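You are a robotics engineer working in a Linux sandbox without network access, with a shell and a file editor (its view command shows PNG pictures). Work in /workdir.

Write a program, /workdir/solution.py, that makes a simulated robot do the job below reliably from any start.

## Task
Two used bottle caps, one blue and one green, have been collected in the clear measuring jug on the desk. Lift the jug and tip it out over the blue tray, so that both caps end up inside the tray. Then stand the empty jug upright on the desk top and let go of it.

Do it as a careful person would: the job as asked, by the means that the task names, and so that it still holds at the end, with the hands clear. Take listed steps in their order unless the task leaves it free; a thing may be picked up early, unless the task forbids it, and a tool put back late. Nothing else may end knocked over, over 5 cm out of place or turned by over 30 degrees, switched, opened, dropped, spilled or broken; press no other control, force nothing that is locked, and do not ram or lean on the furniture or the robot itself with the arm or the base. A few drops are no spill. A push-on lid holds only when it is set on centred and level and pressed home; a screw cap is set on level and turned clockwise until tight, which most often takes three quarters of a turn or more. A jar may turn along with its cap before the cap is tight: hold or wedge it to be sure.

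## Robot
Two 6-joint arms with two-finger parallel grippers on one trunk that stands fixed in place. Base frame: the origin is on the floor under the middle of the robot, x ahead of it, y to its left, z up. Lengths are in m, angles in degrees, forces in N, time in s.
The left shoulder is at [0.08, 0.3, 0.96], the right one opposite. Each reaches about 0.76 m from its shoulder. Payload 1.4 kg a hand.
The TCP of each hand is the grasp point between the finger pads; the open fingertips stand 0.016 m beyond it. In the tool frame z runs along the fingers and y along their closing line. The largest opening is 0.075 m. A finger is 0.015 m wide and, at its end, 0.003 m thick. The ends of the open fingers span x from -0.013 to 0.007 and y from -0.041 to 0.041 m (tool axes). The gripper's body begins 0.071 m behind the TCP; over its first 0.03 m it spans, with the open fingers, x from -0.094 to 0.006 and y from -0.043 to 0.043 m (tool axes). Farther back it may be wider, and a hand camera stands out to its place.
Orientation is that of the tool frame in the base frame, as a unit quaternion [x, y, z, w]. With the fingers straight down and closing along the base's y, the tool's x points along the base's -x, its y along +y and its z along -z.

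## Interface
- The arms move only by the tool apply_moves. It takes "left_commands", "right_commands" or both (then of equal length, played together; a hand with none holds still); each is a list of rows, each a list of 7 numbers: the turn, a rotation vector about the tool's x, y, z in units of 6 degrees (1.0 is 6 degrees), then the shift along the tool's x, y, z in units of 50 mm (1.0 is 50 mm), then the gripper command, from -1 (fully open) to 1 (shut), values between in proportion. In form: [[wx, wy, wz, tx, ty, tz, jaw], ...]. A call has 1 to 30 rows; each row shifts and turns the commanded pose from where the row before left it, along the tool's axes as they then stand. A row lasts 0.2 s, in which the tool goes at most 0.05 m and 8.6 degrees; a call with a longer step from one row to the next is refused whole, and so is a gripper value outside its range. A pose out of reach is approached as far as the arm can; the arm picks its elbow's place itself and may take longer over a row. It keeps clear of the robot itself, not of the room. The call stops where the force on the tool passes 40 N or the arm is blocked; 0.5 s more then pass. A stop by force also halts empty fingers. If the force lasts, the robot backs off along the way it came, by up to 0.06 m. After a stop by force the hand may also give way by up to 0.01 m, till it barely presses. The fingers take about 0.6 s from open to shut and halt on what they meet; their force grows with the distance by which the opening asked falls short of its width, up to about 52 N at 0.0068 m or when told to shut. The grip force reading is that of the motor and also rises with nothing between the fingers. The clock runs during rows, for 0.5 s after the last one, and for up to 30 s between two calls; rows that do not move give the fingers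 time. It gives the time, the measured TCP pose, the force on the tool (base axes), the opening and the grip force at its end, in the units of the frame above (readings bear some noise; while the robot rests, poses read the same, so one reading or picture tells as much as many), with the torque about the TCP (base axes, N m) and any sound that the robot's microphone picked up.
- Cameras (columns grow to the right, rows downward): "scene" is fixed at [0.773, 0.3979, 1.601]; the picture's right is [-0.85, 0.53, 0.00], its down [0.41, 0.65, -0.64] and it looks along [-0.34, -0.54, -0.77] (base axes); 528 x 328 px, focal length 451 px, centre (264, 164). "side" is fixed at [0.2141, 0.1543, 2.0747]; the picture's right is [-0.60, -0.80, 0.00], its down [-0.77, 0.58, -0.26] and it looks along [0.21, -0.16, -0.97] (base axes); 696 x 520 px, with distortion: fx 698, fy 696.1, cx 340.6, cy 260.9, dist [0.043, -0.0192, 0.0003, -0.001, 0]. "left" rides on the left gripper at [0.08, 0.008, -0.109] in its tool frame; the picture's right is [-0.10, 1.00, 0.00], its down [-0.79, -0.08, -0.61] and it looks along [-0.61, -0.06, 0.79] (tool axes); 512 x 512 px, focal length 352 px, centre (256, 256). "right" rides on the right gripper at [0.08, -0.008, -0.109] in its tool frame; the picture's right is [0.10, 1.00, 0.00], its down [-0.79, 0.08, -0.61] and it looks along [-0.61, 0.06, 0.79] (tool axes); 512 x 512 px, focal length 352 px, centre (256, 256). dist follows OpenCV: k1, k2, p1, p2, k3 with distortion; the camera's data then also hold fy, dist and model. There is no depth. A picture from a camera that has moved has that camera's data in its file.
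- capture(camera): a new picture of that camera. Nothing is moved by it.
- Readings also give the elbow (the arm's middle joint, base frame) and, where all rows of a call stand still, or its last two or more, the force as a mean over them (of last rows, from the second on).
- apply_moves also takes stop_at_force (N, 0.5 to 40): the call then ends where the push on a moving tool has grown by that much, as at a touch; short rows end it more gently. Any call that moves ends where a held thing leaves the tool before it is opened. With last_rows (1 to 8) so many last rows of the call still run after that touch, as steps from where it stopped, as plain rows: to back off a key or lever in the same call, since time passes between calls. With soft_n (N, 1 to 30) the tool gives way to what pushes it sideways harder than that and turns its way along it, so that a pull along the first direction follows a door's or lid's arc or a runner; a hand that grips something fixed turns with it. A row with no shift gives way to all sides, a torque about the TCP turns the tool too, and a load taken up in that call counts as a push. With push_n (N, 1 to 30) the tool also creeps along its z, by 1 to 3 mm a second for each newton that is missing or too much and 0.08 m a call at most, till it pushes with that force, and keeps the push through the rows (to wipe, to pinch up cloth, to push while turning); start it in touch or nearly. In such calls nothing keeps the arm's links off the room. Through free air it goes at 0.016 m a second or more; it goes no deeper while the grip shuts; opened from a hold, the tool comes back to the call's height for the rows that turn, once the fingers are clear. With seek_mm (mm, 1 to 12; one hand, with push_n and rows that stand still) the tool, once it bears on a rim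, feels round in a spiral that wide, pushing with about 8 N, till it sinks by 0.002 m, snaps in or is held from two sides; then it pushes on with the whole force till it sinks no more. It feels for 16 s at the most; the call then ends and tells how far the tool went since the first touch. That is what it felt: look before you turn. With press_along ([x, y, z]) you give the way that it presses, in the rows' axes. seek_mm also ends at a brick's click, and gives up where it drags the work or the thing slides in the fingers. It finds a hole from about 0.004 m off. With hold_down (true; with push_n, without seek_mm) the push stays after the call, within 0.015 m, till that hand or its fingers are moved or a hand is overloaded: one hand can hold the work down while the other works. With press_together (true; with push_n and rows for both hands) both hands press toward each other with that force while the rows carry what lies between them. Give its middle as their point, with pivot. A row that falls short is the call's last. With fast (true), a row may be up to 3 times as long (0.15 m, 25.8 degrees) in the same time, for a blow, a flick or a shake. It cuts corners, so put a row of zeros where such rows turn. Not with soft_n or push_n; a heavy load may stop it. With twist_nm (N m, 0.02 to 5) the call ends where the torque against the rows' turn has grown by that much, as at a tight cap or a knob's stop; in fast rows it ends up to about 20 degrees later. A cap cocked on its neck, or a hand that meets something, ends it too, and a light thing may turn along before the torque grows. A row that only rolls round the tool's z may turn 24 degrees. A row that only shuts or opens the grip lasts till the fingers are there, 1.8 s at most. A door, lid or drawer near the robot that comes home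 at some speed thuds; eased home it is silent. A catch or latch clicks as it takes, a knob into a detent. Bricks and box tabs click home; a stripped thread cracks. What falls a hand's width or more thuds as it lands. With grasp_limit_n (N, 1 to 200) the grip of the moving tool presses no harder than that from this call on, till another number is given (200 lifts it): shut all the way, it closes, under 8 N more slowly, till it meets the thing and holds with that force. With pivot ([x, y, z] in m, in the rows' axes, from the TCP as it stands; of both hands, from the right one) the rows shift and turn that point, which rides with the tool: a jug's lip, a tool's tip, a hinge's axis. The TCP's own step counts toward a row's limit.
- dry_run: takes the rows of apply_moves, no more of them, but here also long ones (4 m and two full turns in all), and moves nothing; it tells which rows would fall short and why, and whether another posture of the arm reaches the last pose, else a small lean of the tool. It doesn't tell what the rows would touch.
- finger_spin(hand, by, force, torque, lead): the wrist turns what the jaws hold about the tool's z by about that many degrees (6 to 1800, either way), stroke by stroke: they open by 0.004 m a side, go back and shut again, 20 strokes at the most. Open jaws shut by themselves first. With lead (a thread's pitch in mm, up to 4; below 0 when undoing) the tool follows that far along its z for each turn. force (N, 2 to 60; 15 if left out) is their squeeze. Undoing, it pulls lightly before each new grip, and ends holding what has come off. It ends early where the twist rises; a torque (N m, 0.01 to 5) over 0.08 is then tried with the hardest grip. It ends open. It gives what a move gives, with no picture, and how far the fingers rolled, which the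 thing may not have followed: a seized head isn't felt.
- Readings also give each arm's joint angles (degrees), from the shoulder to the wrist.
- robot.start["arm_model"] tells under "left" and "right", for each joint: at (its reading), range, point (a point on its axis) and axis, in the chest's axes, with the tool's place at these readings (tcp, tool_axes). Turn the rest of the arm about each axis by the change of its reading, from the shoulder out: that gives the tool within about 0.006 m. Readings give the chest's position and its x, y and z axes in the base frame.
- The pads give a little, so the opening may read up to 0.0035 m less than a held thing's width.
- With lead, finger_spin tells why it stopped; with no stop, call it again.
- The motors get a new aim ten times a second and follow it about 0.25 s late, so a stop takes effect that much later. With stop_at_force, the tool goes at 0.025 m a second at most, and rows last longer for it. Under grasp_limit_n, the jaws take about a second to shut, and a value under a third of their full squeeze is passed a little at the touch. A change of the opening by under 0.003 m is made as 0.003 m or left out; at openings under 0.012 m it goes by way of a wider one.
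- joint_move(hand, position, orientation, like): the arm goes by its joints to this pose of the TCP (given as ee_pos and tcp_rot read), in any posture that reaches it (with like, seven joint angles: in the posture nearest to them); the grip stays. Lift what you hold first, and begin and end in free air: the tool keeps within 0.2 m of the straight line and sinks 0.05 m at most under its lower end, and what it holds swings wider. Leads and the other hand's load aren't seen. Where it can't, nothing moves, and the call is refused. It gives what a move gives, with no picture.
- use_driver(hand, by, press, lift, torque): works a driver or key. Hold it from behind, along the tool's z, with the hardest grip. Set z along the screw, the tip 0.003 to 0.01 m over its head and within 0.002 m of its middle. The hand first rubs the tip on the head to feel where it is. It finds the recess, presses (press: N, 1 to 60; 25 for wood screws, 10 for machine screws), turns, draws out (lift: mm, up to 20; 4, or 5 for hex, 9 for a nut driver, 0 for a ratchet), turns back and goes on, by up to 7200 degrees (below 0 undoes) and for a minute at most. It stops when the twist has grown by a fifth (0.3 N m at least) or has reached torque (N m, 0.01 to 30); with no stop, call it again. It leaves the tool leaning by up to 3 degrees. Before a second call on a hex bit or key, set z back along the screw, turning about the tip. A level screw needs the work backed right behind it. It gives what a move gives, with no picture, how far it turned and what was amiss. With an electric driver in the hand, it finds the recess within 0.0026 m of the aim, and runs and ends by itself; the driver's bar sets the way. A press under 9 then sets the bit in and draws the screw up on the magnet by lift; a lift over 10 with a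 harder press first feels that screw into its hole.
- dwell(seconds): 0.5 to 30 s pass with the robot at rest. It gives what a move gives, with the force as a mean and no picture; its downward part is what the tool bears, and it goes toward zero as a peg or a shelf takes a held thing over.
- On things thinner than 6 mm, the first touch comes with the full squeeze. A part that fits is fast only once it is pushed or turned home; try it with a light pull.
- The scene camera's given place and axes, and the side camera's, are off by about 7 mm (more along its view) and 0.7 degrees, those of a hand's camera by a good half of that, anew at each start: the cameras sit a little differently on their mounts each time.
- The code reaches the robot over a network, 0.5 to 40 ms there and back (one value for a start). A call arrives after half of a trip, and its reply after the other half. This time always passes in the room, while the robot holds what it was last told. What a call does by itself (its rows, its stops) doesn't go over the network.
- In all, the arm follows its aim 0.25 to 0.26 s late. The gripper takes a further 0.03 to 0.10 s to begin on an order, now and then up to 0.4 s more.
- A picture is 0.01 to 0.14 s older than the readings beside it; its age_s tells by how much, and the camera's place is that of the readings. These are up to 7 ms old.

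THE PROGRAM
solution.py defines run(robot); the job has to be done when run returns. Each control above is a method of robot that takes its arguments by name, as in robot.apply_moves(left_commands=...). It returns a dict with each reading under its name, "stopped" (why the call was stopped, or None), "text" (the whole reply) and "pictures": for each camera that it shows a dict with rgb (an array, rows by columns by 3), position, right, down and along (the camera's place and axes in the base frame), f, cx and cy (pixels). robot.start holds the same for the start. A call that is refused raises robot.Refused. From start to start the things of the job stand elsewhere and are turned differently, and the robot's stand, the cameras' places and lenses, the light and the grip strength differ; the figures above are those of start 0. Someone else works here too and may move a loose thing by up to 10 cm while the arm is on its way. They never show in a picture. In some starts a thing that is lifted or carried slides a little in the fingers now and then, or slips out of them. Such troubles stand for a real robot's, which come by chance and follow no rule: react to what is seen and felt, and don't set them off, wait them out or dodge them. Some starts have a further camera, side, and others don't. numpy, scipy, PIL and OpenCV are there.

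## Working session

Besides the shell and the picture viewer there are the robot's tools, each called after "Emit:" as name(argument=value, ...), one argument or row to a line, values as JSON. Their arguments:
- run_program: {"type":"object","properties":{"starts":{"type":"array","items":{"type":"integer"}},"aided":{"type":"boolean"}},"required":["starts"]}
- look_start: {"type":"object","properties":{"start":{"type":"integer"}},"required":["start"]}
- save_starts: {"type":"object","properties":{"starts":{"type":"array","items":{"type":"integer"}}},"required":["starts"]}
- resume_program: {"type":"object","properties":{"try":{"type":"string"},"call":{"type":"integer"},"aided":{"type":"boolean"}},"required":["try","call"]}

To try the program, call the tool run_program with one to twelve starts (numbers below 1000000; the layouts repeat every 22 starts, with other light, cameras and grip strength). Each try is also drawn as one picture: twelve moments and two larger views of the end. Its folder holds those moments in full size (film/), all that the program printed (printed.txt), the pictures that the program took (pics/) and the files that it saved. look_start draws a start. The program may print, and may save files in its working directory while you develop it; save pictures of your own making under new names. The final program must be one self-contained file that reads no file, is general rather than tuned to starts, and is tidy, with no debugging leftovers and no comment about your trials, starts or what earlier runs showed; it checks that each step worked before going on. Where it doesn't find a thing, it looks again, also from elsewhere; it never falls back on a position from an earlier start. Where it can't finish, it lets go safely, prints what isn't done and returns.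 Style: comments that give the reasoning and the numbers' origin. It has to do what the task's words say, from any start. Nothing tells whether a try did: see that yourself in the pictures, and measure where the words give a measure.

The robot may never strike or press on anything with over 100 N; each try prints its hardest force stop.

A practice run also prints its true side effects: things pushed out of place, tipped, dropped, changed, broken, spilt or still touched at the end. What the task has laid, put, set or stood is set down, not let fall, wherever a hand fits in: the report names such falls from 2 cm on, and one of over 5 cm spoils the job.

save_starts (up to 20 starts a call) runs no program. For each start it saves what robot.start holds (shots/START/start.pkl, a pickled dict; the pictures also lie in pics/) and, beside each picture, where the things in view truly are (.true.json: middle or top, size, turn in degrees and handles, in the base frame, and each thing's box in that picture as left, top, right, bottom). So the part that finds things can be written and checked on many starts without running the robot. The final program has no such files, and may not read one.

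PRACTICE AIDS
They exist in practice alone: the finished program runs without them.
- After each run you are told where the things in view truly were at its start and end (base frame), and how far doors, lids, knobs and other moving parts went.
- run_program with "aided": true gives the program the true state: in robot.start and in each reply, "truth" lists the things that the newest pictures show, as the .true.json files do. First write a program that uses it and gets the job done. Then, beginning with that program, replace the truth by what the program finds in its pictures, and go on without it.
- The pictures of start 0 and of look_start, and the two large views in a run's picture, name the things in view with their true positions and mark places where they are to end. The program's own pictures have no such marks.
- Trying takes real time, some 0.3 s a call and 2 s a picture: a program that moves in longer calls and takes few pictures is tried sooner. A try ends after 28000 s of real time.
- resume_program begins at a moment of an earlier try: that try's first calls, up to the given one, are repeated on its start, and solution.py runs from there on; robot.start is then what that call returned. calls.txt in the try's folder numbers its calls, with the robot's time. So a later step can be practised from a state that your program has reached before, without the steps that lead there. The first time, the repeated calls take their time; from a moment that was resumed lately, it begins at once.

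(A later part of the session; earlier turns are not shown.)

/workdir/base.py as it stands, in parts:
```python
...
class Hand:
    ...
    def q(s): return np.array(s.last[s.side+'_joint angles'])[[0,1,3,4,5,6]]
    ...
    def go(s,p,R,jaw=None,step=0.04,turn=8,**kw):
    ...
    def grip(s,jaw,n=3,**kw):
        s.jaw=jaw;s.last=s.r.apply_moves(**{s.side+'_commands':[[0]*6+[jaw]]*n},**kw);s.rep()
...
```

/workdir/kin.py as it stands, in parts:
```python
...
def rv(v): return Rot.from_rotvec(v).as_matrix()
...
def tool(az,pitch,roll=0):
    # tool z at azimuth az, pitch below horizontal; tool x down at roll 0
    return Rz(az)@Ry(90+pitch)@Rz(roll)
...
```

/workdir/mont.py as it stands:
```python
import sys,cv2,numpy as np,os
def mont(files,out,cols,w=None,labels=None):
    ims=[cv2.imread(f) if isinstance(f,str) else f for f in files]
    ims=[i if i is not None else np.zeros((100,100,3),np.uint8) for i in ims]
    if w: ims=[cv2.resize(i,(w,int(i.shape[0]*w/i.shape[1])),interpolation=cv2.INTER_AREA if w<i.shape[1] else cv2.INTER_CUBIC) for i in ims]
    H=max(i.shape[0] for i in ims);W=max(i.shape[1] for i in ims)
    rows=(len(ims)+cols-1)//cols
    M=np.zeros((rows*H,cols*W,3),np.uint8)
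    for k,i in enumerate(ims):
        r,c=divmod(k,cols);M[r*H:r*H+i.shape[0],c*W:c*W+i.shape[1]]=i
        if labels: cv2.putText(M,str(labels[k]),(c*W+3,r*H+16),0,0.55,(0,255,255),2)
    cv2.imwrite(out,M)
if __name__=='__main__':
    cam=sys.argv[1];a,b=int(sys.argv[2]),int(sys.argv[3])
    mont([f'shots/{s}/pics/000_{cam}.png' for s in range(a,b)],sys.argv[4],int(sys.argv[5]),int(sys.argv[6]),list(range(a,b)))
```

```bash
cd /workdir; cat > show.py <<'E'
import sys,glob
from mont import mont
d=sys.argv[1]
if d=='last': d=sorted(glob.glob('runs/*'))[-1]
else: d=glob.glob(f'runs/{d}*')[0]
pat=sys.argv[2];cols=int(sys.argv[3]);w=int(sys.argv[4])
f=[x for x in sorted(glob.glob(d+'/pics/*.png')) if any(p in x.split('/')[-1] for p in pat.split(',')) and '/000_' not in x]
if len(sys.argv)>5: f=f[int(sys.argv[5]):int(sys.argv[6])]
mont(f,'v/a.png',cols,w,[x.split('/')[-1][:-4] for x in f])
E
d=$(ls -d runs/* | tail -1); cat $d/printed.txt | sed 's/ | ray [^|]*//' ; python3 show.py last right,scene 4 450
```

```text
r t 1.6 [ 0.45 -0.25  0.98] err [-0.2 -2.1 -1.6] [ 0.1  0.6 -0.6] q [  6.5   4.7 104.   36.9  88.3  -2.2] w 0.0749 0.1 F [4.1, 0.8, 1.9] None 
       jug [0.721, -0.014, 0.833] y-90.0 t1| cap [0.74, -0.02, 0.77] y-90.0 t1 | cap [0.7, 0.02, 0.771] y-90.0 t1
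r t 3.4 [ 0.591 -0.115  0.905] err [-3.5  1.   5.1] [-0.1 -0.3  0.9] q [21.1 36.4 81.4 17.4 97.4  7.1] w 0.0749 0.0 F [-4.5, -2.3, -2.0] None 
       jug [0.721, -0.014, 0.833] y-90.0 t1| cap [0.74, -0.02, 0.77] y-90.0 t1 | cap [0.7, 0.02, 0.771] y-90.0 t1
r t 4.4 [ 0.631 -0.105  0.875] err [ 0.4 -1.1  0.7] [-0.3 -0.  -0.1] q [ 21.5  46.6  74.8   9.9 102.6  10.6] w 0.0749 0.1 F [-10.3, -3.6, -0.1] None 
       jug [0.721, -0.014, 0.833] y-90.0 t1| cap [0.74, -0.02, 0.77] y-90.0 t1 | cap [0.7, 0.02, 0.771] y-90.0 t1
r t 5.4 [ 0.676 -0.099  0.876] err [5.3 2.6 7.8] [ 1.2 -0.7 -0.2] q [ 21.3  51.3  76.2 -12.5 104.6   7.9] w 0.038 0.0 F [0.4, 0.9, 1.6] None 
       jug [0.721, -0.014, 0.833] y-90.0 t1| cap [0.74, -0.02, 0.77] y-90.0 t1 | cap [0.7, 0.02, 0.771] y-90.0 t1
r t 6.1 [ 0.676 -0.099  0.876] err [-0.6  0.1 -2.8] [-0.3 -0.1  0.1] q [ 21.4  51.2  78.2 -13.6 104.9   6.8] w 0.038 0.0 F [0.8, 0.7, 0.8] None 
       jug [0.721, -0.014, 0.833] y-90.0 t1| cap [0.74, -0.02, 0.77] y-90.0 t1 | cap [0.7, 0.02, 0.771] y-90.0 t1
r t 7.7 [ 0.721 -0.095  0.855] err [-1.9  0.7 -0.9] [-0.2 -0.3 -0.1] q [ 20.3  63.6  59.1  -7.1 104.2   6.4] w 0.038 0.1 F [-7.8, -2.5, 1.5] None 
       jug [0.722, -0.015, 0.833] y-89.0 t1| cap [0.741, -0.02, 0.77] y-89.0 t1 | cap [0.7, 0.019, 0.771] y-89.0 t1
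r t 8.4 [ 0.721 -0.095  0.855] err [ 0.   0.  -0.7] [-0.5  0.3 -0.2] q [ 20.2  64.3  57.   -5.1 104.2   6.4] w 0.038 0.1 F [-8.6, -2.4, 0.5] None 
       jug [0.723, -0.016, 0.833] y-87.0 t1| cap [0.742, -0.02, 0.77] y-87.0 t1 | cap [0.7, 0.018, 0.771] y-87.0 t1
r t 9.8 [ 0.721 -0.095  0.855] err [ 0.1 -0.7 -0.5] [-0.5  0.4 -0.3] q [ 20.1  64.3  57.1  -5.1 104.1   6.4] w 0.0094 51.4 F [-2.5, -0.9, 1.1] None 
       jug [0.724, -0.012, 0.835] y-88.0 t4| cap [0.739, -0.014, 0.772] y-88.0 t4 | cap [0.697, 0.027, 0.775] y-89.0 t4
r t 10.7 [ 0.721 -0.095  0.855] err [ 0.2 -0.7 -0.5] [-0.5  0.4 -0.3] q [ 20.1  64.3  57.1  -5.1 104.1   6.4] w 0.0094 52.3 F [-2.5, -0.7, 1.9] None 
       jug [0.724, -0.012, 0.835] y-88.0 t4| cap [0.739, -0.014, 0.772] y-88.0 t4 | cap [0.697, 0.027, 0.775] y-89.0 t4
r t 12.2 [ 0.721 -0.095  0.935] err [ -7.4  -3.9 -38. ] [-2.   4.3  0.1] q [ 20.   61.   50.4   9.  103.6   6. ] w 0.0094 51.6 F [7.6, 3.1, -4.4] None 
       jug [0.713, -0.015, 0.873] y-87.0 t8| cap [0.724, -0.018, 0.808] y-88.0 t8 | cap [0.683, 0.022, 0.813] y-88.0 t8
r t 13.0 [ 0.721 -0.095  0.935] err [ -7.4  -4.  -38.3] [-2.   4.3  0.2] q [ 20.   61.   50.4   9.  103.6   6. ] w 0.0094 52.2 F [0.5, 0.0, -2.9] None 
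       jug [0.714, -0.015, 0.873] y-87.0 t8| cap [0.725, -0.018, 0.808] y-88.0 t8 | cap [0.683, 0.022, 0.814] y-88.0 t8
r t 15.2 [ 0.445 -0.105  0.98 ] err [ 1.2 -3.2 -0.5] [ 0.3 -1.8 -0.2] q [ 29.6  -4.  133.2 -15.7  99.1   3.5] w 0.0094 52.0 F [4.9, 3.2, -0.8] None 
       jug [0.427, -0.025, 0.962] y-73.0 t2| cap [0.452, -0.016, 0.899] y-78.0 t2 | cap [0.4, 0.008, 0.901] y-74.0 t2
r t 18.3 [ 0.548 -0.104  1.02 ] err [-6.4  0.6 -0.9] [ 0.4  1.2 -0.4] q [ 23.9   9.9 117.6 -20.8  84.3 -45.8] w 0.0094 52.3 F [-4.5, -1.2, -2.3] None 
       jug [0.513, -0.058, 0.952] y-49.0 t41| cap [0.534, -0.052, 0.879] y-65.0 t41 | cap [0.51, -0.07, 0.875] y-53.0 t41
r t 19.1 [ 0.548 -0.104  1.02 ] err [-6.4  0.6 -0.7] [ 0.4  1.2 -0.4] q [ 23.9   9.9 117.6 -20.8  84.4 -45.8] w 0.0094 52.4 F [-4.0, -1.0, -2.5] None 
       jug [0.513, -0.058, 0.952] y-49.0 t41| cap [0.534, -0.053, 0.879] y-66.0 t41 | cap [0.51, -0.071, 0.876] y-55.0 t41
r t 21.6 [ 0.512 -0.038  1.02 ] err [3.9 1.3 4.4] [ 0.5 -0.4  0.7] q [ 36.5  14.9 125.3 -42.2  95.7 -79. ] w 0.0094 51.6 F [-1.0, -1.8, -1.1] None 
       jug [0.52, -0.032, 0.943] y-39.0 t77| cap [0.569, -0.051, 0.888] y-96.0 t81 | cap [0.55, -0.074, 0.885] y-68.0 t81
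r t 22.4 [ 0.512 -0.038  1.02 ] err [3.9 1.3 4.5] [ 0.5 -0.4  0.7] q [ 36.5  14.9 125.3 -42.2  95.7 -79. ] w 0.0094 51.5 F [0.2, -0.6, 0.7] None 
       jug [0.52, -0.032, 0.943] y-39.0 t77| cap [0.569, -0.051, 0.888] y-96.0 t82 | cap [0.55, -0.074, 0.885] y-69.0 t81
r t 23.8 [ 0.484 -0.005  1.02 ] err [2.2 0.6 0.9] [-0.2 -0.1  0.1] q [ 43.8  18.3 128.1 -50.8 103.7 -93.9] w 0.0094 52.0 F [3.0, 1.6, 1.2] None 
       jug [0.506, -0.017, 0.942] y86.0 t92| cap [0.564, -0.045, 0.902] y-163.0 t97 | cap [0.545, -0.069, 0.9] y161.0 t96
r t 24.5 [ 0.484 -0.005  1.02 ] err [2.2 0.6 0.8] [-0.3 -0.2  0.2] q [ 43.8  18.3 128.1 -50.8 103.7 -94. ] w 0.0094 52.1 F [1.5, -0.1, 0.9] None 
       jug [0.506, -0.017, 0.942] y87.0 t92| cap [0.564, -0.045, 0.902] y-163.0 t97 | cap [0.545, -0.069, 0.901] y161.0 t96
r t 25.7 [0.464 0.018 1.02 ] err [ 0.9  0.3 -1.2] [ 0.3 -0.4 -0.3] q [  48.8   21.7  129.2  -57.7  109.  -103.9] w 0.0094 52.3 F [-0.8, -0.8, 1.0] None 
       jug [0.494, -0.005, 0.946] y122.0 t102| cap [0.506, -0.007, 0.886] y147.0 t154 | cap [0.43, 0.028, 0.855] y51.0 t135
r t 26.5 [0.464 0.018 1.02 ] err [ 0.9  0.4 -1.2] [ 0.3 -0.4 -0.2] q [  48.8   21.7  129.2  -57.7  109.  -103.8] w 0.0094 51.8 F [0.2, -0.2, 1.4] None 
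       jug [0.494, -0.005, 0.946] y122.0 t102| cap [0.395, 0.088, 0.771] y-161.0 t170 | cap [0.339, 0.07, 0.779] y-25.0 t97
r t 27.6 [0.444 0.042 1.02 ] err [ 0.3 -0.5 -0.3] [-0.1  0.3  0.1] q [  53.    24.2  129.2  -61.6  112.8 -114.2] w 0.0094 52.1 F [0.2, 0.9, 0.0] None 
       jug [0.481, 0.008, 0.954] y125.0 t112| cap [0.393, 0.083, 0.769] y-112.0 t180 | cap [0.345, 0.063, 0.779] y-43.0 t97
r t 28.4 [0.444 0.042 1.02 ] err [ 0.2 -0.4 -0.4] [-0.1  0.3  0.2] q [  53.    24.2  129.2  -61.6  112.8 -114.2] w 0.0094 52.1 F [-0.1, -0.7, -0.6] None 
       jug [0.481, 0.008, 0.954] y125.0 t112| cap [0.393, 0.083, 0.769] y-112.0 t180 | cap [0.345, 0.063, 0.779] y-43.0 t97
r t 29.3 [0.43  0.058 1.02 ] err [ 6.1 -9.7 -2.1] [ 3.6  3.9 -0.1] q [  54.6   24.9  129.2  -62.4  114.7 -116.2] w 0.0094 51.7 F [-1.8, -3.3, -0.2] None 
       jug [0.474, 0.012, 0.954] y125.0 t114| cap [0.393, 0.083, 0.769] y-112.0 t180 | cap [0.345, 0.063, 0.779] y-43.0 t97
r t 30.1 [0.43  0.058 1.02 ] err [ 6.1 -9.7 -2. ] [ 3.6  3.9 -0.1] q [  54.6   25.   129.2  -62.4  114.7 -116.2] w 0.0094 52.2 F [-0.8, -3.6, 0.5] None 
       jug [0.474, 0.012, 0.954] y125.0 t114| cap [0.393, 0.083, 0.769] y-112.0 t180 | cap [0.345, 0.063, 0.779] y-43.0 t97
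```

View /workdir/v/a.png

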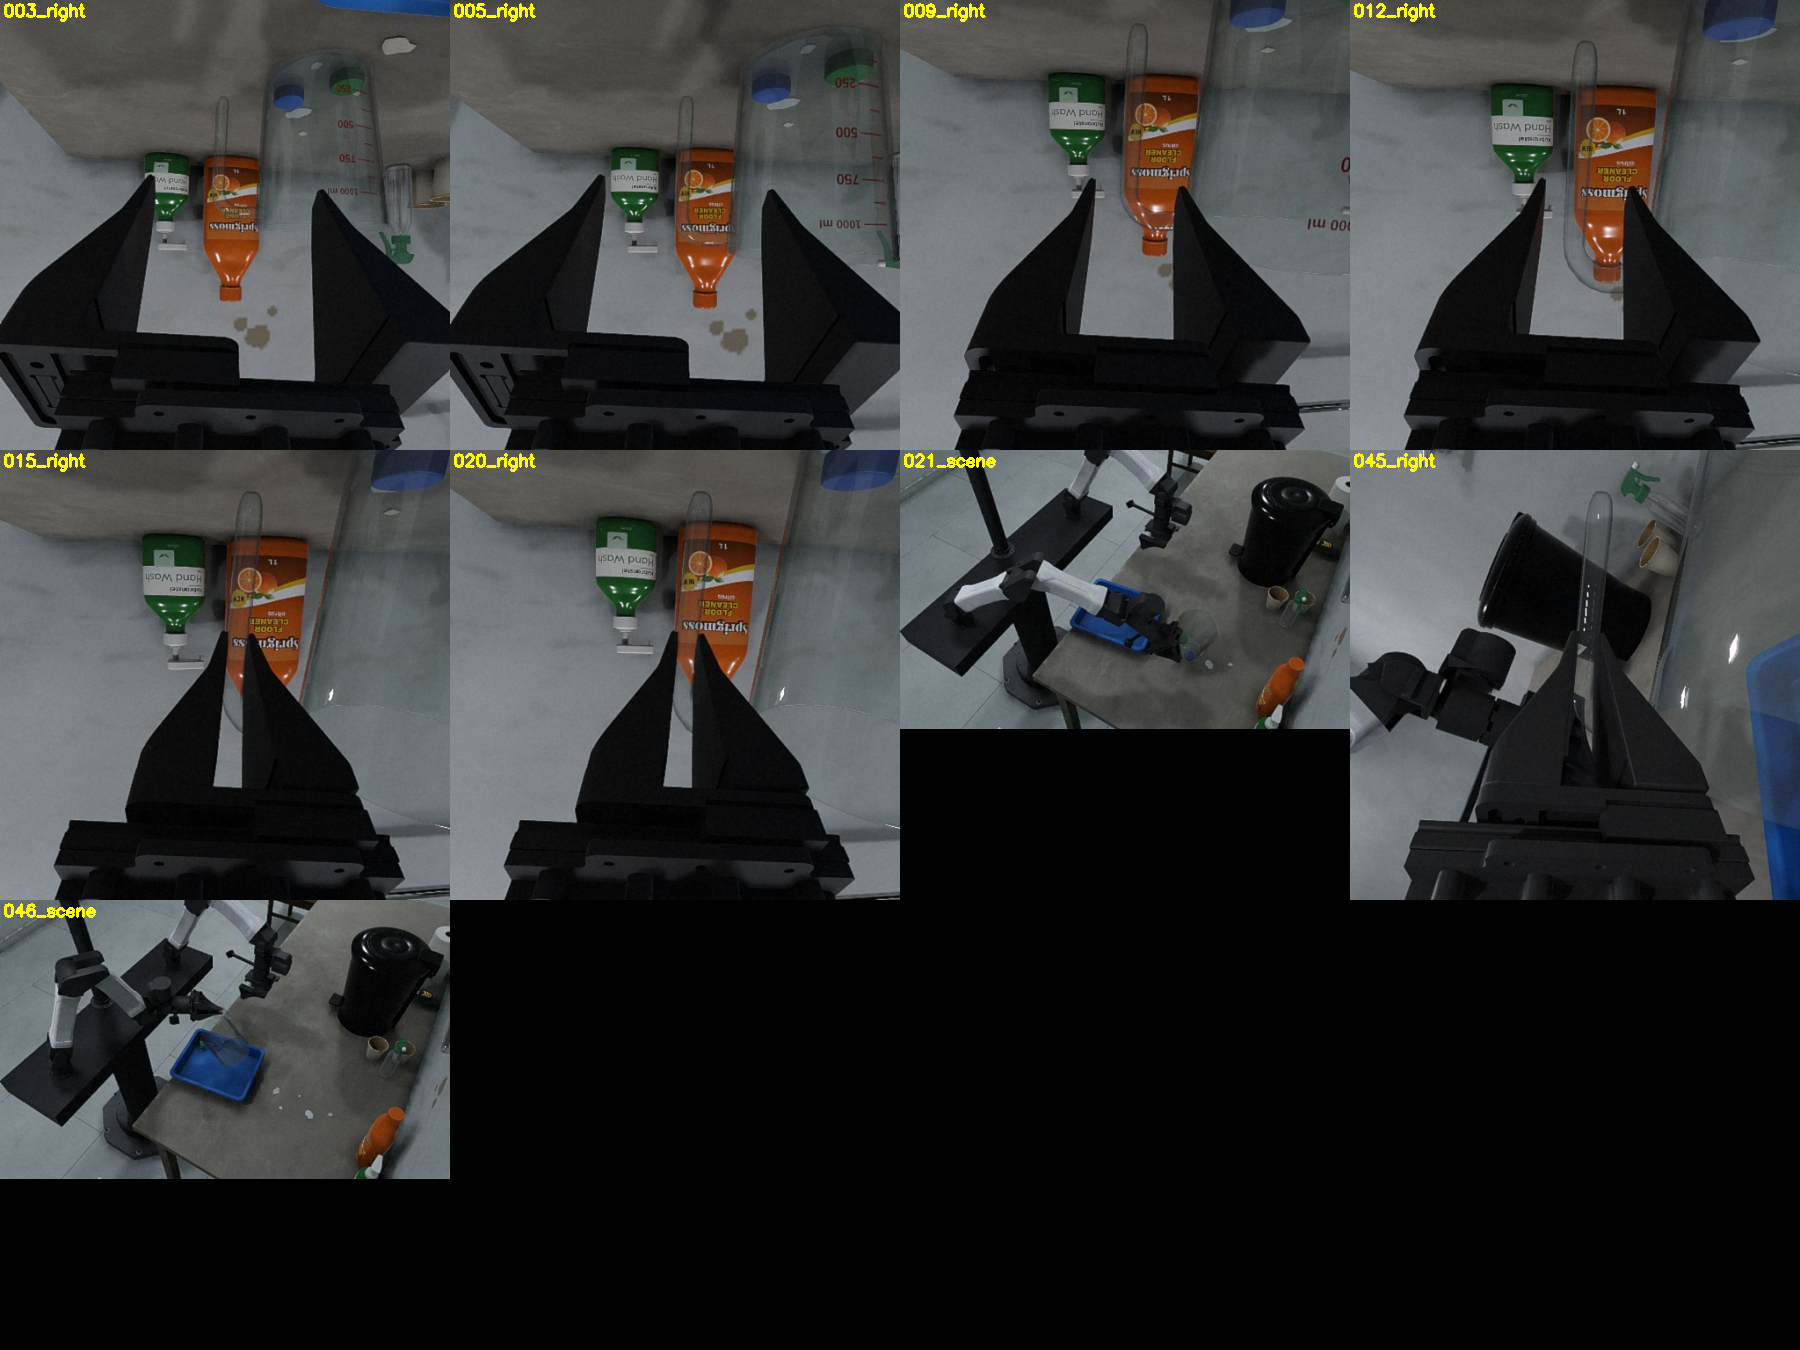

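```bash
cd /workdir
cat > t3.py <<'E'
def run(robot):
    h=Hand(robot,'right');l=Hand(robot,'left')
    h.go([.50,-.12,1.05],tool(0,10),jaw=0.75);h.go([.50,-.12,1.05],tool(0,10))
    l.go([.42,.25,1.1],tool(-45,30),jaw=-1);l.go([.42,.13,1.12],tool(-85,20));l.go([.42,.13,1.12],tool(-85,20))
    robot.capture(camera='left');robot.capture(camera='side')
    h.go([.50,-.12,1.05],tool(0,10,-90));h.go([.50,-.12,1.05],tool(0,10,-90),jaw=0);robot.capture(camera='left');robot.capture(camera='side')
    h.grip(-1);robot.capture(camera='left');robot.capture(camera='right')
    h.grip(1);robot.capture(camera='right')
E
cat kin.py base.py t3.py > solution.py
```

```text
(no output)
```

Emit:
run_program(
  starts=[3],
)

```text
start 3: the program ran to its end; ended at 16 s after 16 calls; force stops 0; side effects: none; picture: runs/005_start3/film.png
truly, at the start (base frame, m): measuring jug middle [0.771, -0.014, 0.833], turned -90.0 degrees; plastic tray middle [0.489, 0.014, 0.782], turned 96.0 degrees; used bottle cap middle [0.79, -0.02, 0.77], turned -90.0 degrees; used bottle cap middle [0.75, 0.02, 0.771], turned -90.0 degrees; plaster flake middle [0.709, 0.038, 0.761], turned -90.0 degrees
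truly, at the end (base frame, m): measuring jug middle [0.771, -0.014, 0.833], turned -90.0 degrees; plastic tray middle [0.489, 0.014, 0.782], turned 96.0 degrees; used bottle cap middle [0.79, -0.02, 0.77], turned -90.0 degrees; used bottle cap middle [0.75, 0.02, 0.771], turned -90.0 degrees; plaster flake middle [0.709, 0.038, 0.761], turned -90.0 degrees
r t 2.6 [ 0.5  -0.12  1.05] err [-0.5 -0.4  5.4] [ 0.7 -0.3  0.3] q [ 32.1   0.8 122.2 -21.6 121.2   6.6] w 0.0084 0.1 F [0.9, -0.8, 2.7] None 
r t 3.3 [ 0.5  -0.12  1.05] err [ 0.6 -0.6 -1.3] [-0.3 -0.  -0.1] q [ 32.4   1.7 122.4 -22.3 122.1   6. ] w 0.0084 0.0 F [-0.3, -0.4, 2.3] None 
l t 5.8 [0.42 0.25 1.1 ] err [-2.4 -1.9 -8.8] [0. 2. 0.] q [ -7.1  -9.1 102.   42.4  47.2 -32.9] w 0.075 0.1 F [1.3, -1.2, -2.3] None 
l t 7.6 [0.42 0.13 1.12] err [0.2 3.9 7.5] [ 0.4 -1.8  0.4] q [  4.3  11.   75.9  66.8  22.6 -63.8] w 0.075 0.1 F [-6.8, -2.0, -5.0] None 
l t 8.3 [0.42 0.13 1.12] err [ 1.5 -0.1  3.6] [-0.2 -1.  -0.1] q [  4.8  11.7  76.1  66.3  22.  -63.4] w 0.075 0.1 F [-1.1, -0.2, 0.4] None 
r t 11.3 [ 0.5  -0.12  1.05] err [0.  0.6 0.9] [ 0.4 -0.1 -0.2] q [ 39.2   9.7 123.6 -30.6 128.6 -81.6] w 0.0084 0.0 F [2.0, 0.3, 2.3] None 
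r t 12.5 [ 0.5  -0.12  1.05] err [ 0.3  0.1 -1.1] [0.1 0.1 0.1] q [ 39.    9.8 123.8 -30.7 128.2 -81.9] w 0.0374 0.1 F [0.0, -0.1, 0.9] None 
r t 14.1 [ 0.5  -0.12  1.05] err [ 0.   0.3 -1.4] [-0.1  0.2  0.1] q [ 39.1   9.8 123.8 -30.6 128.3 -81.9] w 0.075 0.1 F [0.9, -0.3, 0.8] None 
r t 15.7 [ 0.5  -0.12  1.05] err [-0.2  0.4 -1.8] [-0.1  0.2  0.1] q [ 39.1   9.8 123.8 -30.6 128.3 -81.8] w 0.0 40.7 F [0.8, 0.7, 0.8] None
```

```bash
cd /workdir; python3 show.py last left 2 768 0 2
```

```text
(no output)
```

View /workdir/v/a.png

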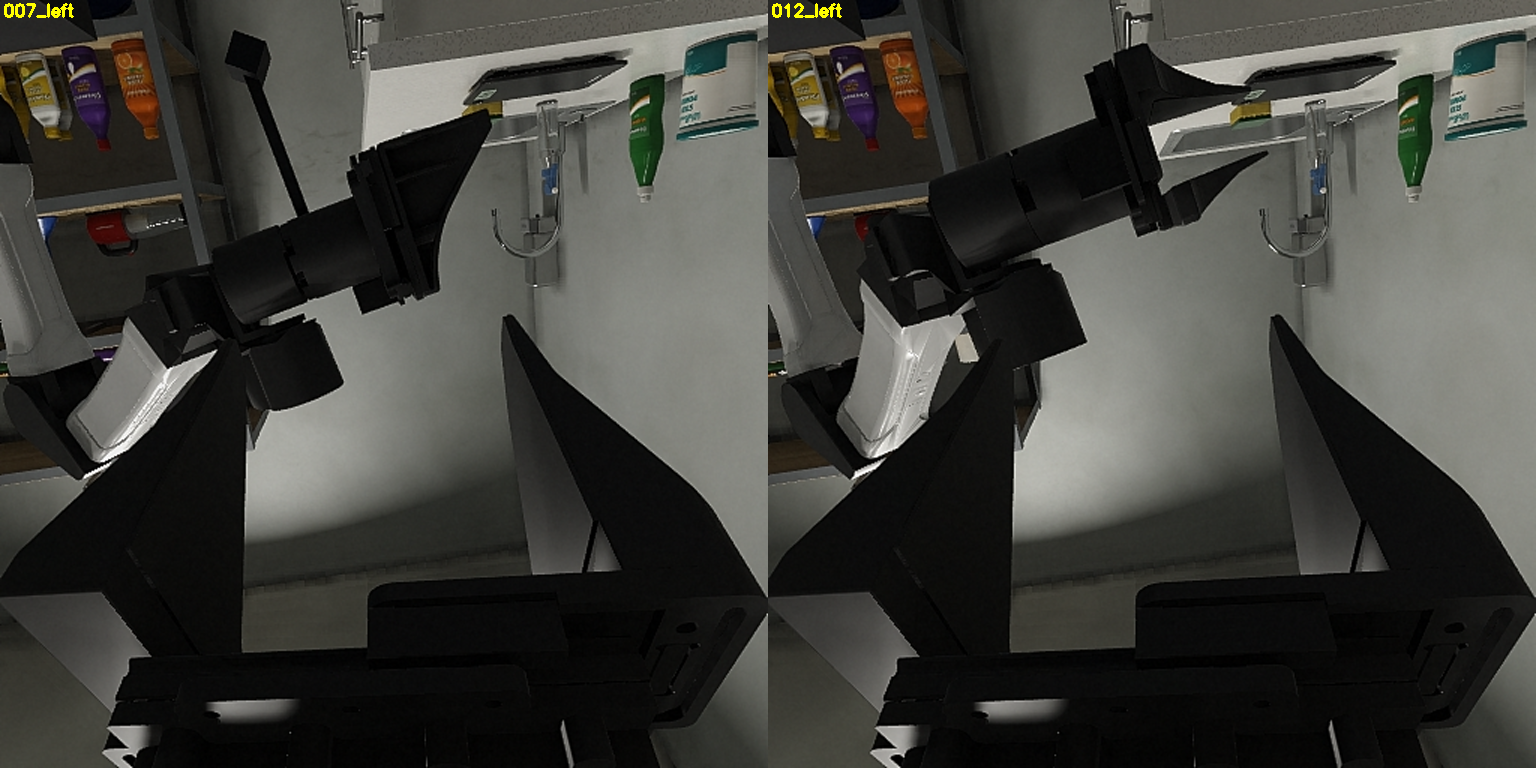

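```bash
cd /workdir; python3 - <<'E'
import json,numpy as np
from kin import *
np.set_printoptions(precision=1,suppress=True)
def bp(f,pts,R,p,axis):
    c=json.load(open(f));out=[]
    for n,(u,v) in pts.items():
        u/=1.5;v/=1.5
        d=np.array(c['along'])+np.array(c['right'])*(u-c['cx'])/c['f']+np.array(c['down'])*(v-c['cy'])/c['f']
        o=R.T@(np.array(c['position'])-p);d=R.T@d
        print(n,(o-d*o[axis]/d[axis])*1000)
bp('runs/005_start3/pics/007_left.json',dict(tipA=(485,110),tipB=(491,126),u1=(470,162),u2=(452,200),u3=(441,245),u4=(438,290),b0=(385,143),b1=(350,157),cube1=(233,30),cube2=(224,60),cube3=(265,39),cube4=(271,64),cube5=(259,83),stick=(302,214),w0=(213,250),w1=(233,322)),tool(0,10),np.array([.5,-.12,1.049]),1)
print()
bp('runs/005_start3/pics/012_left.json',{k:(u-768,v) for k,(u,v) in dict(t1=(1249,88),o1=(1210,80),o2=(1180,68),o3=(1150,50),i1=(1200,102),t2=(1267,153),o21=(1235,180),o22=(1212,200)).items()},tool(0,10,-90),np.array([.5,-.12,1.049]),0)
E
```

```text
tipA [17.3  0.  13.9]
tipB [ 6.9  0.  15.6]
u1 [-10.7   0.   -3. ]
u2 [-30.8   0.  -20.6]
u3 [-57.6   0.  -35.3]
u4 [-87.4   0.  -45.1]
b0 [ 16.2   0.  -54.8]
b1 [ 14.4   0.  -79.6]
cube1 [ 103.1    0.  -127.1]
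cube2 [  89.4    0.  -138.4]
cube3 [  93.4    0.  -110. ]
cube4 [  79.5    0.  -111.1]
cube5 [  71.5    0.  -122. ]
stick [ -10.8    0.  -121.6]
w0 [ -16.2    0.  -187.8]
w1 [ -67.     0.  -192.9]

t1 [ 0.  30.7 14. ]
o1 [ 0.  42.  -9.4]
o2 [  0.   53.7 -26.2]
o3 [  0.   68.4 -41.8]
i1 [  0.   31.5 -18.8]
t2 [  0.  -10.4  17. ]
o21 [  0.  -20.9  -7.8]
o22 [  0. -29. -26.]
```

```bash
cd /workdir
python3 - <<'E'
import cv2,numpy as np
from mont import mont
def enh(f,x0,y0,x1,y1,k):
    im=cv2.imread(f)[y0:y1,x0:x1].astype(np.float32)
    im=np.clip((im-np.median(im))*2.2+128,0,255).astype(np.uint8)
    return cv2.resize(im,None,fx=k,fy=k,interpolation=cv2.INTER_CUBIC)
mont([enh('runs/003_start1/pics/009_right.png',230,20,480,270,3),enh('runs/004_start1/pics/005_right.png',230,20,512,320,2.5),enh('runs/003_start1/pics/016_right.png',30,0,300,200,2.8),enh('runs/003_start1/pics/006_right.png',250,110,440,300,4)],'v/a.png',2)
E
```

```text
(no output)
```

View /workdir/v/a.png

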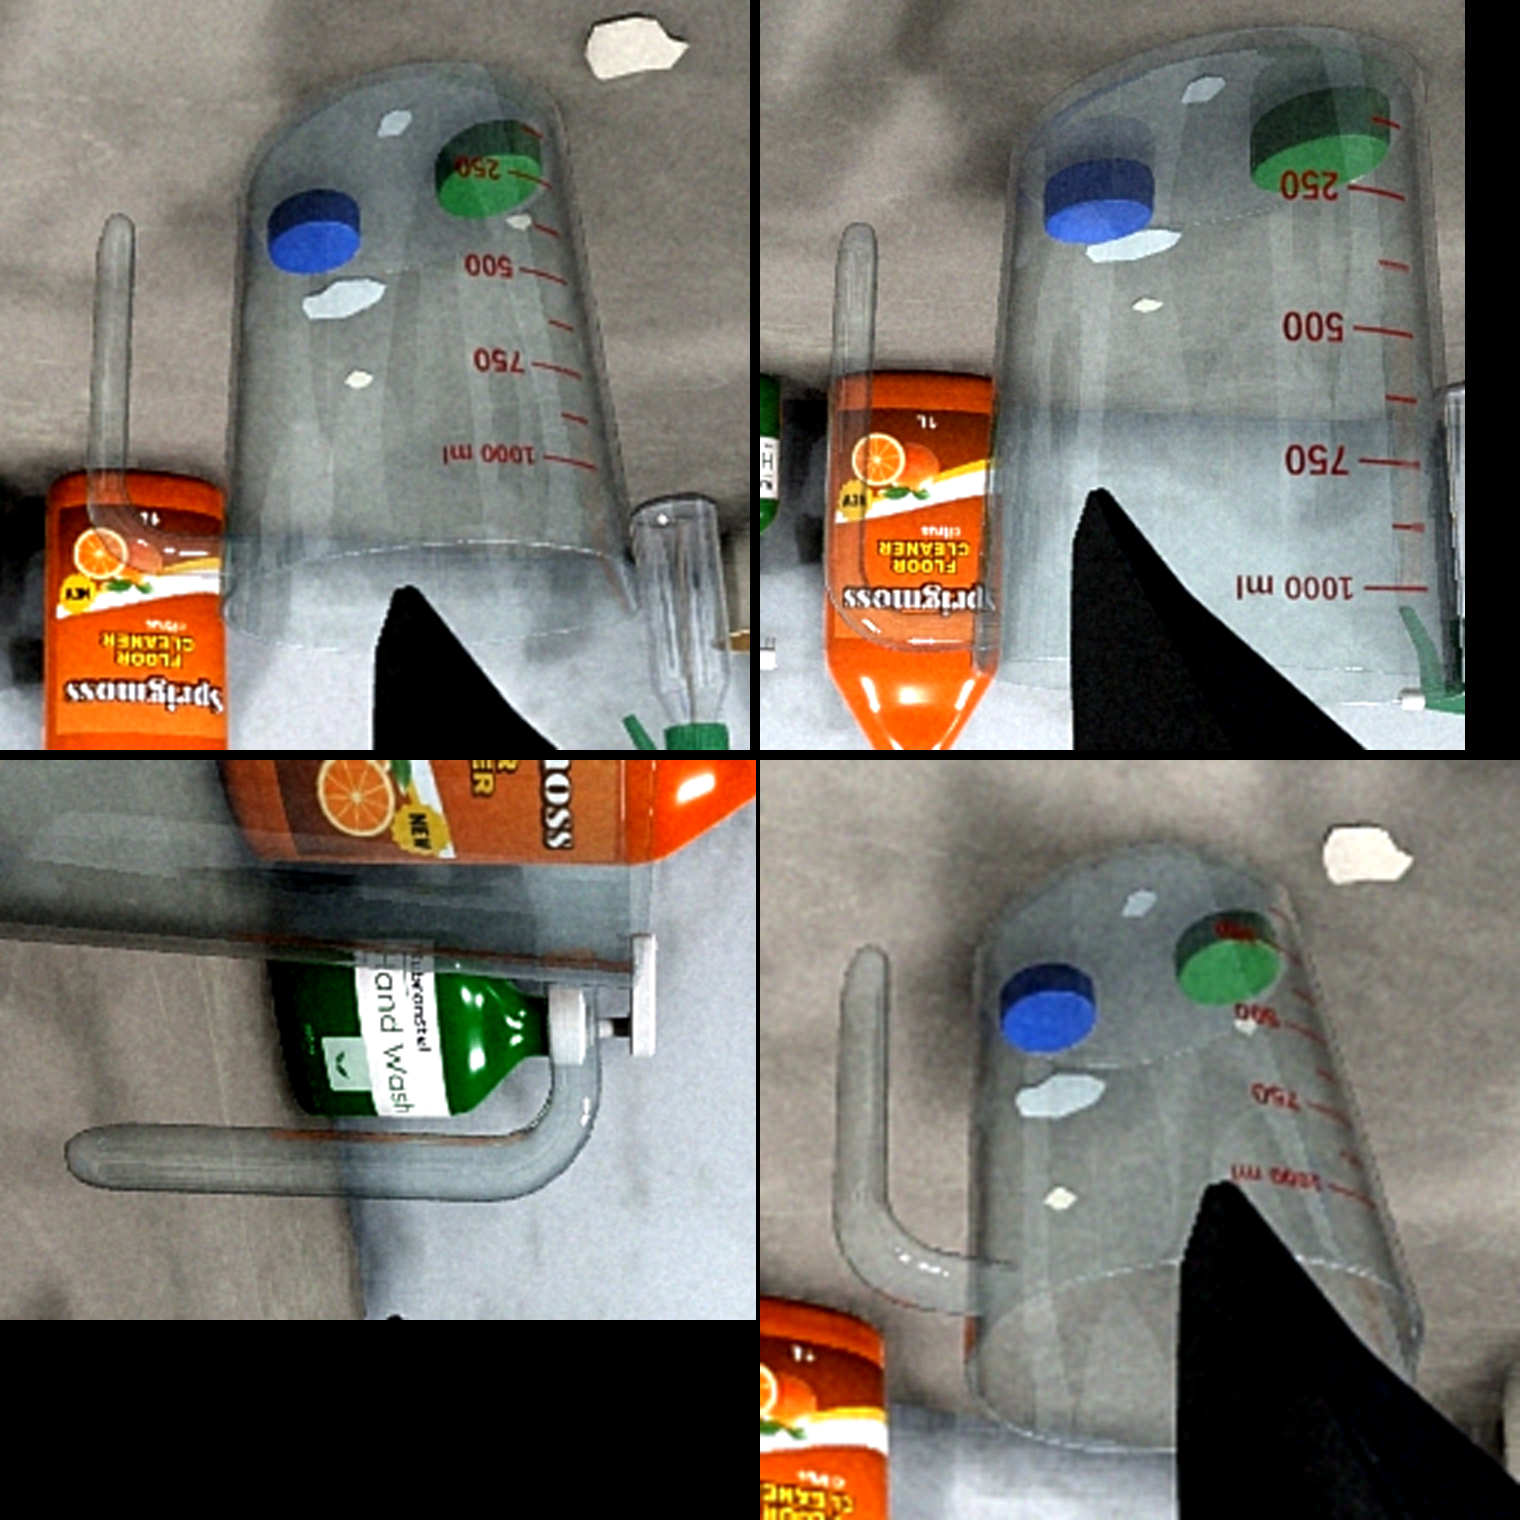

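```bash
cd /workdir; cat > geo.py <<'E'
import json,numpy as np,cv2
from kin import *
from scipy.optimize import least_squares
np.set_printoptions(precision=1,suppress=True)
def cam(f):
    c=json.load(open(f));return np.array(c['position']),np.array([c['right'],c['down'],c['along']]),c['f']
K=dict(b=(.74,-.02,.777),g=(.70,.02,.777),f1=(.659,.038,.762),f2=(.698,-.012,.761),f3=(.732,.053,.761),f4=(.787,.013,.761),f5=(.845,.047,.761))
A=dict(b=(316,246),g=(490,182),f1=(635,48),f2=(395,122),f3=(520,221),f4=(344,298),f5=(359,379),r8=(595,467),r7=(587,421),r6=(581,376),r5=(573,328),r4=(567,282),r3=(559,234),r2=(550,185),r1=(543,137),l8=(544,457),l6=(532,364),l4=(520,270),l2=(509,172),l7=(562,415),l5=(549,321),l3=(536,227),l1=(523,129),ht=(119,214),m8=(444,452),n8=(535,456),m6=(474,358),m4=(465,265))
B=dict(b=(1100,212),g=(1320,162),f2=(1203,89),f4=(1133,245),f5=(1147,305),r8=(1425,588),r7=(1423,526),r6=(1419,464),r5=(1415,399),r4=(1412,334),r3=(1408,266),r2=(1403,196),r1=(1398,126),l8=(1364,589),l6=(1359,461),l4=(1354,327),l2=(1349,187),l7=(1393,526),l5=(1387,397),l3=(1380,263),l1=(1372,120),ht=(858,224),m8=(1236,590),n8=(1353,588),m6=(1285,460),m4=(1283,326))
C=dict(b=(1049,1025),g=(1229,968),f1=(1365,854),f2=(1139,903),f3=(1246,1024),f4=(1060,1094),f5=(1059,1198),r8=(1371,1201),l8=(1334,1187),r6=(1343,1123),l6=(1303,1105),ht=(871,944),m8=(1244,1173),n8=(1326,1185),m4=(1236,1016),m6=(1253,1096))
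V=[('runs/003_start1/pics/009_right',A,(230,20),(0,0),3),('runs/004_start1/pics/005_right',B,(230,20),(760,0),2.5),('runs/003_start1/pics/006_right',C,(250,110),(760,760),4)]
U=[k for k in A if k not in K]
def proj(P,p,R,f): q=(P-p)@R.T;return q[...,:2]/q[...,2:]*f+256
def res(x):
    r=[];X={k:np.array(v) for k,v in K.items()};X.update({k:x[18+3*i:21+3*i] for i,k in enumerate(U)})
    for i,(f,D,o,t,k) in enumerate(V):
        p,R,F=cam(f+'.json');p=p+x[6*i:6*i+3];R=R@rv(x[6*i+3:6*i+6]).T
        for n,uv in D.items(): r+=list(proj(X[n],p,R,F)-((np.array(uv)+.5-t)/k+o))
        r+=list(x[6*i:6*i+3]/.02)
    for n in U:
        if n!='ht': r.append((np.hypot(X[n][0]-.721,X[n][1])-(0.05+.01*(X[n][2]-.76)/.145))/.004)
    return np.array(r)
s=least_squares(res,np.r_[np.zeros(18),np.tile([.68,.02,.83],len(U))]);x=s.x
print('rms',s.fun.std())
for i in range(3): print(x[6*i:6*i+3]*1000,np.degrees(x[6*i+3:6*i+6]))
for i,k in enumerate(U):
    P=x[18+3*i:21+3*i]-[.721,0,.76];print(k,P*1000,'r %.1f az %.1f'%(np.hypot(*P[:2])*1000,np.degrees(np.arctan2(P[1],P[0]))))
import pickle;pickle.dump([(f,cam(f+'.json')[0]+x[6*i:6*i+3],cam(f+'.json')[1]@rv(x[6*i+3:6*i+6]).T) for i,(f,*_) in enumerate(V)],open('v/cal.pkl','wb'))
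# points on the handle's plane x=.721
def onplane(i,uv,xp=.721):
    f,D,o,t,k=V[i];p,R,F=cam(f+'.json');p=p+x[6*i:6*i+3];R=R@rv(x[6*i+3:6*i+6]).T
    d=R.T@np.r_[(((np.array(uv)+.5-t)/k+o)-256)/F,1];return ((p+d*(xp-p[0])/d[0])-[.721,0,.76])*1000
for i,L in [(1,[(837,260),(876,260),(833,360),(871,360),(828,480),(866,480),(826,570),(862,570),(852,630),(878,600),(900,650),(960,652),(960,612)]),(0,[(100,250),(133,250),(93,400),(128,400),(88,500),(125,490),(200,565)]),(2,[(842,1000),(888,1000),(836,1180),(887,1180),(980,1315),(980,1260)])]:
    print(i,[onplane(i,uv)[1:] for uv in L])
E
python3 geo.py
```

```text
rms 0.5115177555435428
[-0.6  2.2  2.8] [ 2.3  0.4 -2.7]
[ 0.1 -0.1  8.9] [ 3.  -0.5 -2. ]
[ 6.6  2.9 15.5] [ 2.8 -4.  -3.7]
r8 [-55.5  19.9 124.4] r 58.9 az 160.3
r7 [-53.8  20.7 111.2] r 57.7 az 158.9
r6 [-53.   20.2  97.9] r 56.7 az 159.1
r5 [-52.4  19.8  84. ] r 56.1 az 159.3
r4 [-51.3  20.   69.7] r 55.1 az 158.8
r3 [-50.6  19.4  54.6] r 54.2 az 159.0
r2 [-50.   18.5  39.2] r 53.3 az 159.7
r1 [-48.9  18.1  23.2] r 52.2 az 159.7
l8 [-58.4   4.  125.2] r 58.6 az 176.1
l6 [-56.2   3.9  98.6] r 56.4 az 176.0
l4 [-54.1   4.3  70.1] r 54.3 az 175.5
l2 [-52.7   3.9  39.7] r 52.9 az 175.8
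l7 [-56.3  11.7 111.8] r 57.6 az 168.2
l5 [-55.1  11.1  84.7] r 56.2 az 168.6
l3 [-53.1  10.8  55.6] r 54.2 az 168.5
l1 [-50.9  10.4  23.7] r 52.0 az 168.4
ht [ -9.1 -94.7  36.2] r 95.2 az -95.5
m8 [-56.5 -22.2 126.1] r 60.7 az -158.5
n8 [-58.3   1.7 125. ] r 58.3 az 178.4
m6 [-55.5 -11.8  99. ] r 56.7 az -168.0
m4 [-53.  -10.9  70.5] r 54.2 az -168.4
1 [array([-98.7,  41.9]), array([-88.5,  41.2]), array([-99. ,  67.9]), array([-89.1,  67.3]), array([-99.5,  98.9]), array([-89.6,  98.5]), array([-99.4, 122. ]), array([-90.1, 121.7]), array([-92.3, 137.2]), array([-85.7, 129.3]), array([-79.6, 142. ]), array([-63.8, 142.2]), array([-64. , 131.8])]
0 [array([-97.9,  42.9]), array([-87.7,  41.3]), array([-99.3,  92. ]), array([-88.9,  90.8]), array([-100.3,  123.1]), array([-89.5, 118.9]), array([-67.1, 139.7])]
2 [array([-100.4,   50.2]), array([-86.1,  45.4]), array([-102.9,  112.3]), array([-88.2, 108.6]), array([-63. , 144.4]), array([-61.9, 127.4])]
```

```bash
cd /workdir
cat > kin.py <<'E'
import numpy as np
from scipy.spatial.transform import Rotation as Rot
def rv(v): return Rot.from_rotvec(v).as_matrix()
def Rz(d): return rv([0,0,np.radians(d)])
def Ry(d): return rv([0,np.radians(d),0])
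def Rx(d): return rv([np.radians(d),0,0])
def tool(az,pitch,roll=0):
    return Rz(az)@Ry(90+pitch)@Rz(roll)
class Arm:
    def __init__(s,start,side):
        m=start['arm_model'][side];c=np.array(start['chest position']);A=np.array(start['chest axes']).T
        k=[0,1,3,4,5,6]
        at=np.array(m['at'])[k];rng=np.array(m['range'])[k]
        pt=np.array(m['point'])[k]@A.T+c;ax=np.array(m['axis'])[k]@A.T
        p0=A@np.array(m['tcp'])+c;R0=A@np.array(m['tool_axes']).T
        wrist=pt[5]+ax[5]*((pt[4]-pt[5])@ax[5])
        s.base=np.r_[pt[0][:2],pt[1][2]];s.off=np.linalg.norm(pt[1]-s.base)
        s.L=[np.linalg.norm(a-b) for a,b in((pt[1],pt[2]),(pt[2],pt[3]),(pt[3],wrist))]
        s.w=R0.T@(p0-wrist)
        g0=s.geo(p0,R0)[0]
        t=np.array([-np.sin(np.radians(g0[0])),np.cos(np.radians(g0[0])),0])
        ref=[[0,0,1],t,t,t,np.cross(R0[:,2],t),R0[:,2]]
        s.sign=np.sign((ax*np.array(ref)).sum(1));s.g0=g0;s.at=at;s.rng=rng
    def geo(s,p,R):
        W=p-R@s.w-s.base;az=np.arctan2(W[1],W[0]);er=np.array([np.cos(az),np.sin(az),0]);et=np.array([-er[1],er[0],0])
        z=R[:,2];phi=np.arctan2(-z[2],z@er);yaw=np.arcsin(np.clip(z@et,-1,1))
        down=-er*np.sin(phi)-np.array([0,0,np.cos(phi)])
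        roll=np.arctan2(-R[:,1]@down,R[:,0]@down)
        r=W@er-s.off-s.L[2]*np.cos(phi);h=W[2]+s.L[2]*np.sin(phi);d=np.hypot(r,h);a,b=s.L[:2]
        bend=np.arccos(np.clip((d*d-a*a-b*b)/(2*a*b),-1,1))
        up=-np.arctan2(h,r)-np.arctan2(b*np.sin(bend),a+b*np.cos(bend))
        return np.degrees([az,up,bend,phi-up-bend,yaw,roll]),a+b-d
    def ik(s,p,R):
        g,spare=s.geo(p,R);q=s.at+s.sign*(g-s.g0)
        return q,min((q-s.rng[:,0]).min(),(s.rng[:,1]-q).min()),spare
E
cat > po.py <<'E'
import pickle,json,glob,numpy as np
from kin import *
np.set_printoptions(precision=0,suppress=True)
def things(s):
    T={}
    for f in glob.glob(f'shots/{s}/pics/*.true.json'):
        for t in json.load(open(f))['things']: T[t['name']]=t
    return T
if __name__=='__main__':
  st=pickle.load(open('shots/1/start.pkl','rb'));a=Arm(st,'right')
  print(a.ik(np.array([.721,-.095,.855]),tool(5,25)),a.ik(np.array([.444,.042,1.02]),tool(30,25*(1-115/122),-115)),a.sign)
  for s in range(22):
    st=pickle.load(open(f'shots/{s}/start.pkl','rb'));a=Arm(st,'right');T=things(s);J=T['measuring jug'];c=np.array(T['plastic tray']['centre'])
    g=np.array(J['handles'][0]);g[2]=.855;az=J['yaw']+90
    for th in range(35,5,-1):
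        R=tool(az+5,th);p=g-.009*Rz(az)[:,0]
        if a.ik(p,R)[2]>.012: break
    # frame F: x along approach, y to spout, origin at grip
    Rt=tool(0,th);lip=np.array([.009,.167,.05]);out=[]
    for psi in range(-60,120,15):
        mx=0
        for t in range(85,180,5):
            F=Rz(psi)@Rx(-t);p=np.r_[c[:2],.83]-F@lip
            q,m,sp=a.ik(p,F@Rt)
            if m<4 or sp<.01: break
            mx=t
        out.append(mx)
    print(s,th,out)
E
python3 po.py
```

```text
(array([ 20.,  64.,  58.,  -6., 104.,   7.]), np.float64(54.03987045401918), np.float64(0.03783259293062413)) (array([  53.,   25.,  129.,  -62.,  113., -114.]), np.float64(3.6151342591588644), np.float64(0.23971550133517605)) [ 1.  1.  1.  1. -1.  1.]
0 35 [0, 0, 0, 0, 0, 95, 100, 100, 100, 100, 100, 100]
1 35 [0, 0, 0, 0, 0, 95, 100, 100, 100, 100, 100, 100]
2 30 [0, 0, 0, 0, 95, 100, 105, 105, 100, 100, 100, 100]
3 19 [0, 0, 0, 0, 100, 105, 105, 110, 110, 110, 110, 105]
4 35 [0, 0, 0, 0, 0, 90, 100, 105, 105, 105, 100, 100]
5 19 [0, 0, 0, 95, 100, 105, 110, 110, 105, 105, 105, 100]
6 35 [0, 0, 0, 0, 0, 95, 100, 105, 105, 105, 105, 105]
7 30 [0, 0, 0, 0, 0, 95, 100, 105, 110, 110, 110, 105]
8 35 [0, 0, 0, 90, 90, 90, 90, 90, 90, 90, 90, 0]
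9 35 [0, 0, 0, 0, 0, 95, 95, 95, 95, 95, 95, 95]
10 35 [0, 0, 0, 0, 0, 0, 95, 100, 105, 105, 105, 105]
11 35 [0, 0, 0, 0, 0, 95, 100, 105, 105, 105, 105, 105]
12 35 [0, 0, 0, 0, 0, 95, 100, 105, 105, 105, 105, 100]
13 35 [0, 0, 0, 0, 0, 95, 100, 100, 100, 100, 100, 100]
14 35 [0, 0, 0, 0, 0, 85, 95, 100, 100, 100, 100, 100]
15 35 [0, 0, 0, 0, 95, 100, 100, 100, 100, 100, 100, 100]
16 35 [0, 0, 0, 0, 0, 95, 100, 105, 110, 105, 105, 105]
17 35 [0, 0, 0, 0, 0, 95, 100, 105, 105, 105, 105, 100]
18 35 [0, 0, 0, 0, 85, 95, 100, 100, 100, 95, 95, 95]
19 19 [0, 0, 0, 95, 100, 105, 110, 110, 105, 105, 105, 100]
20 35 [0, 0, 0, 0, 0, 95, 100, 105, 110, 110, 110, 110]
21 35 [0, 0, 0, 0, 85, 90, 95, 90, 90, 90, 90, 90]
```

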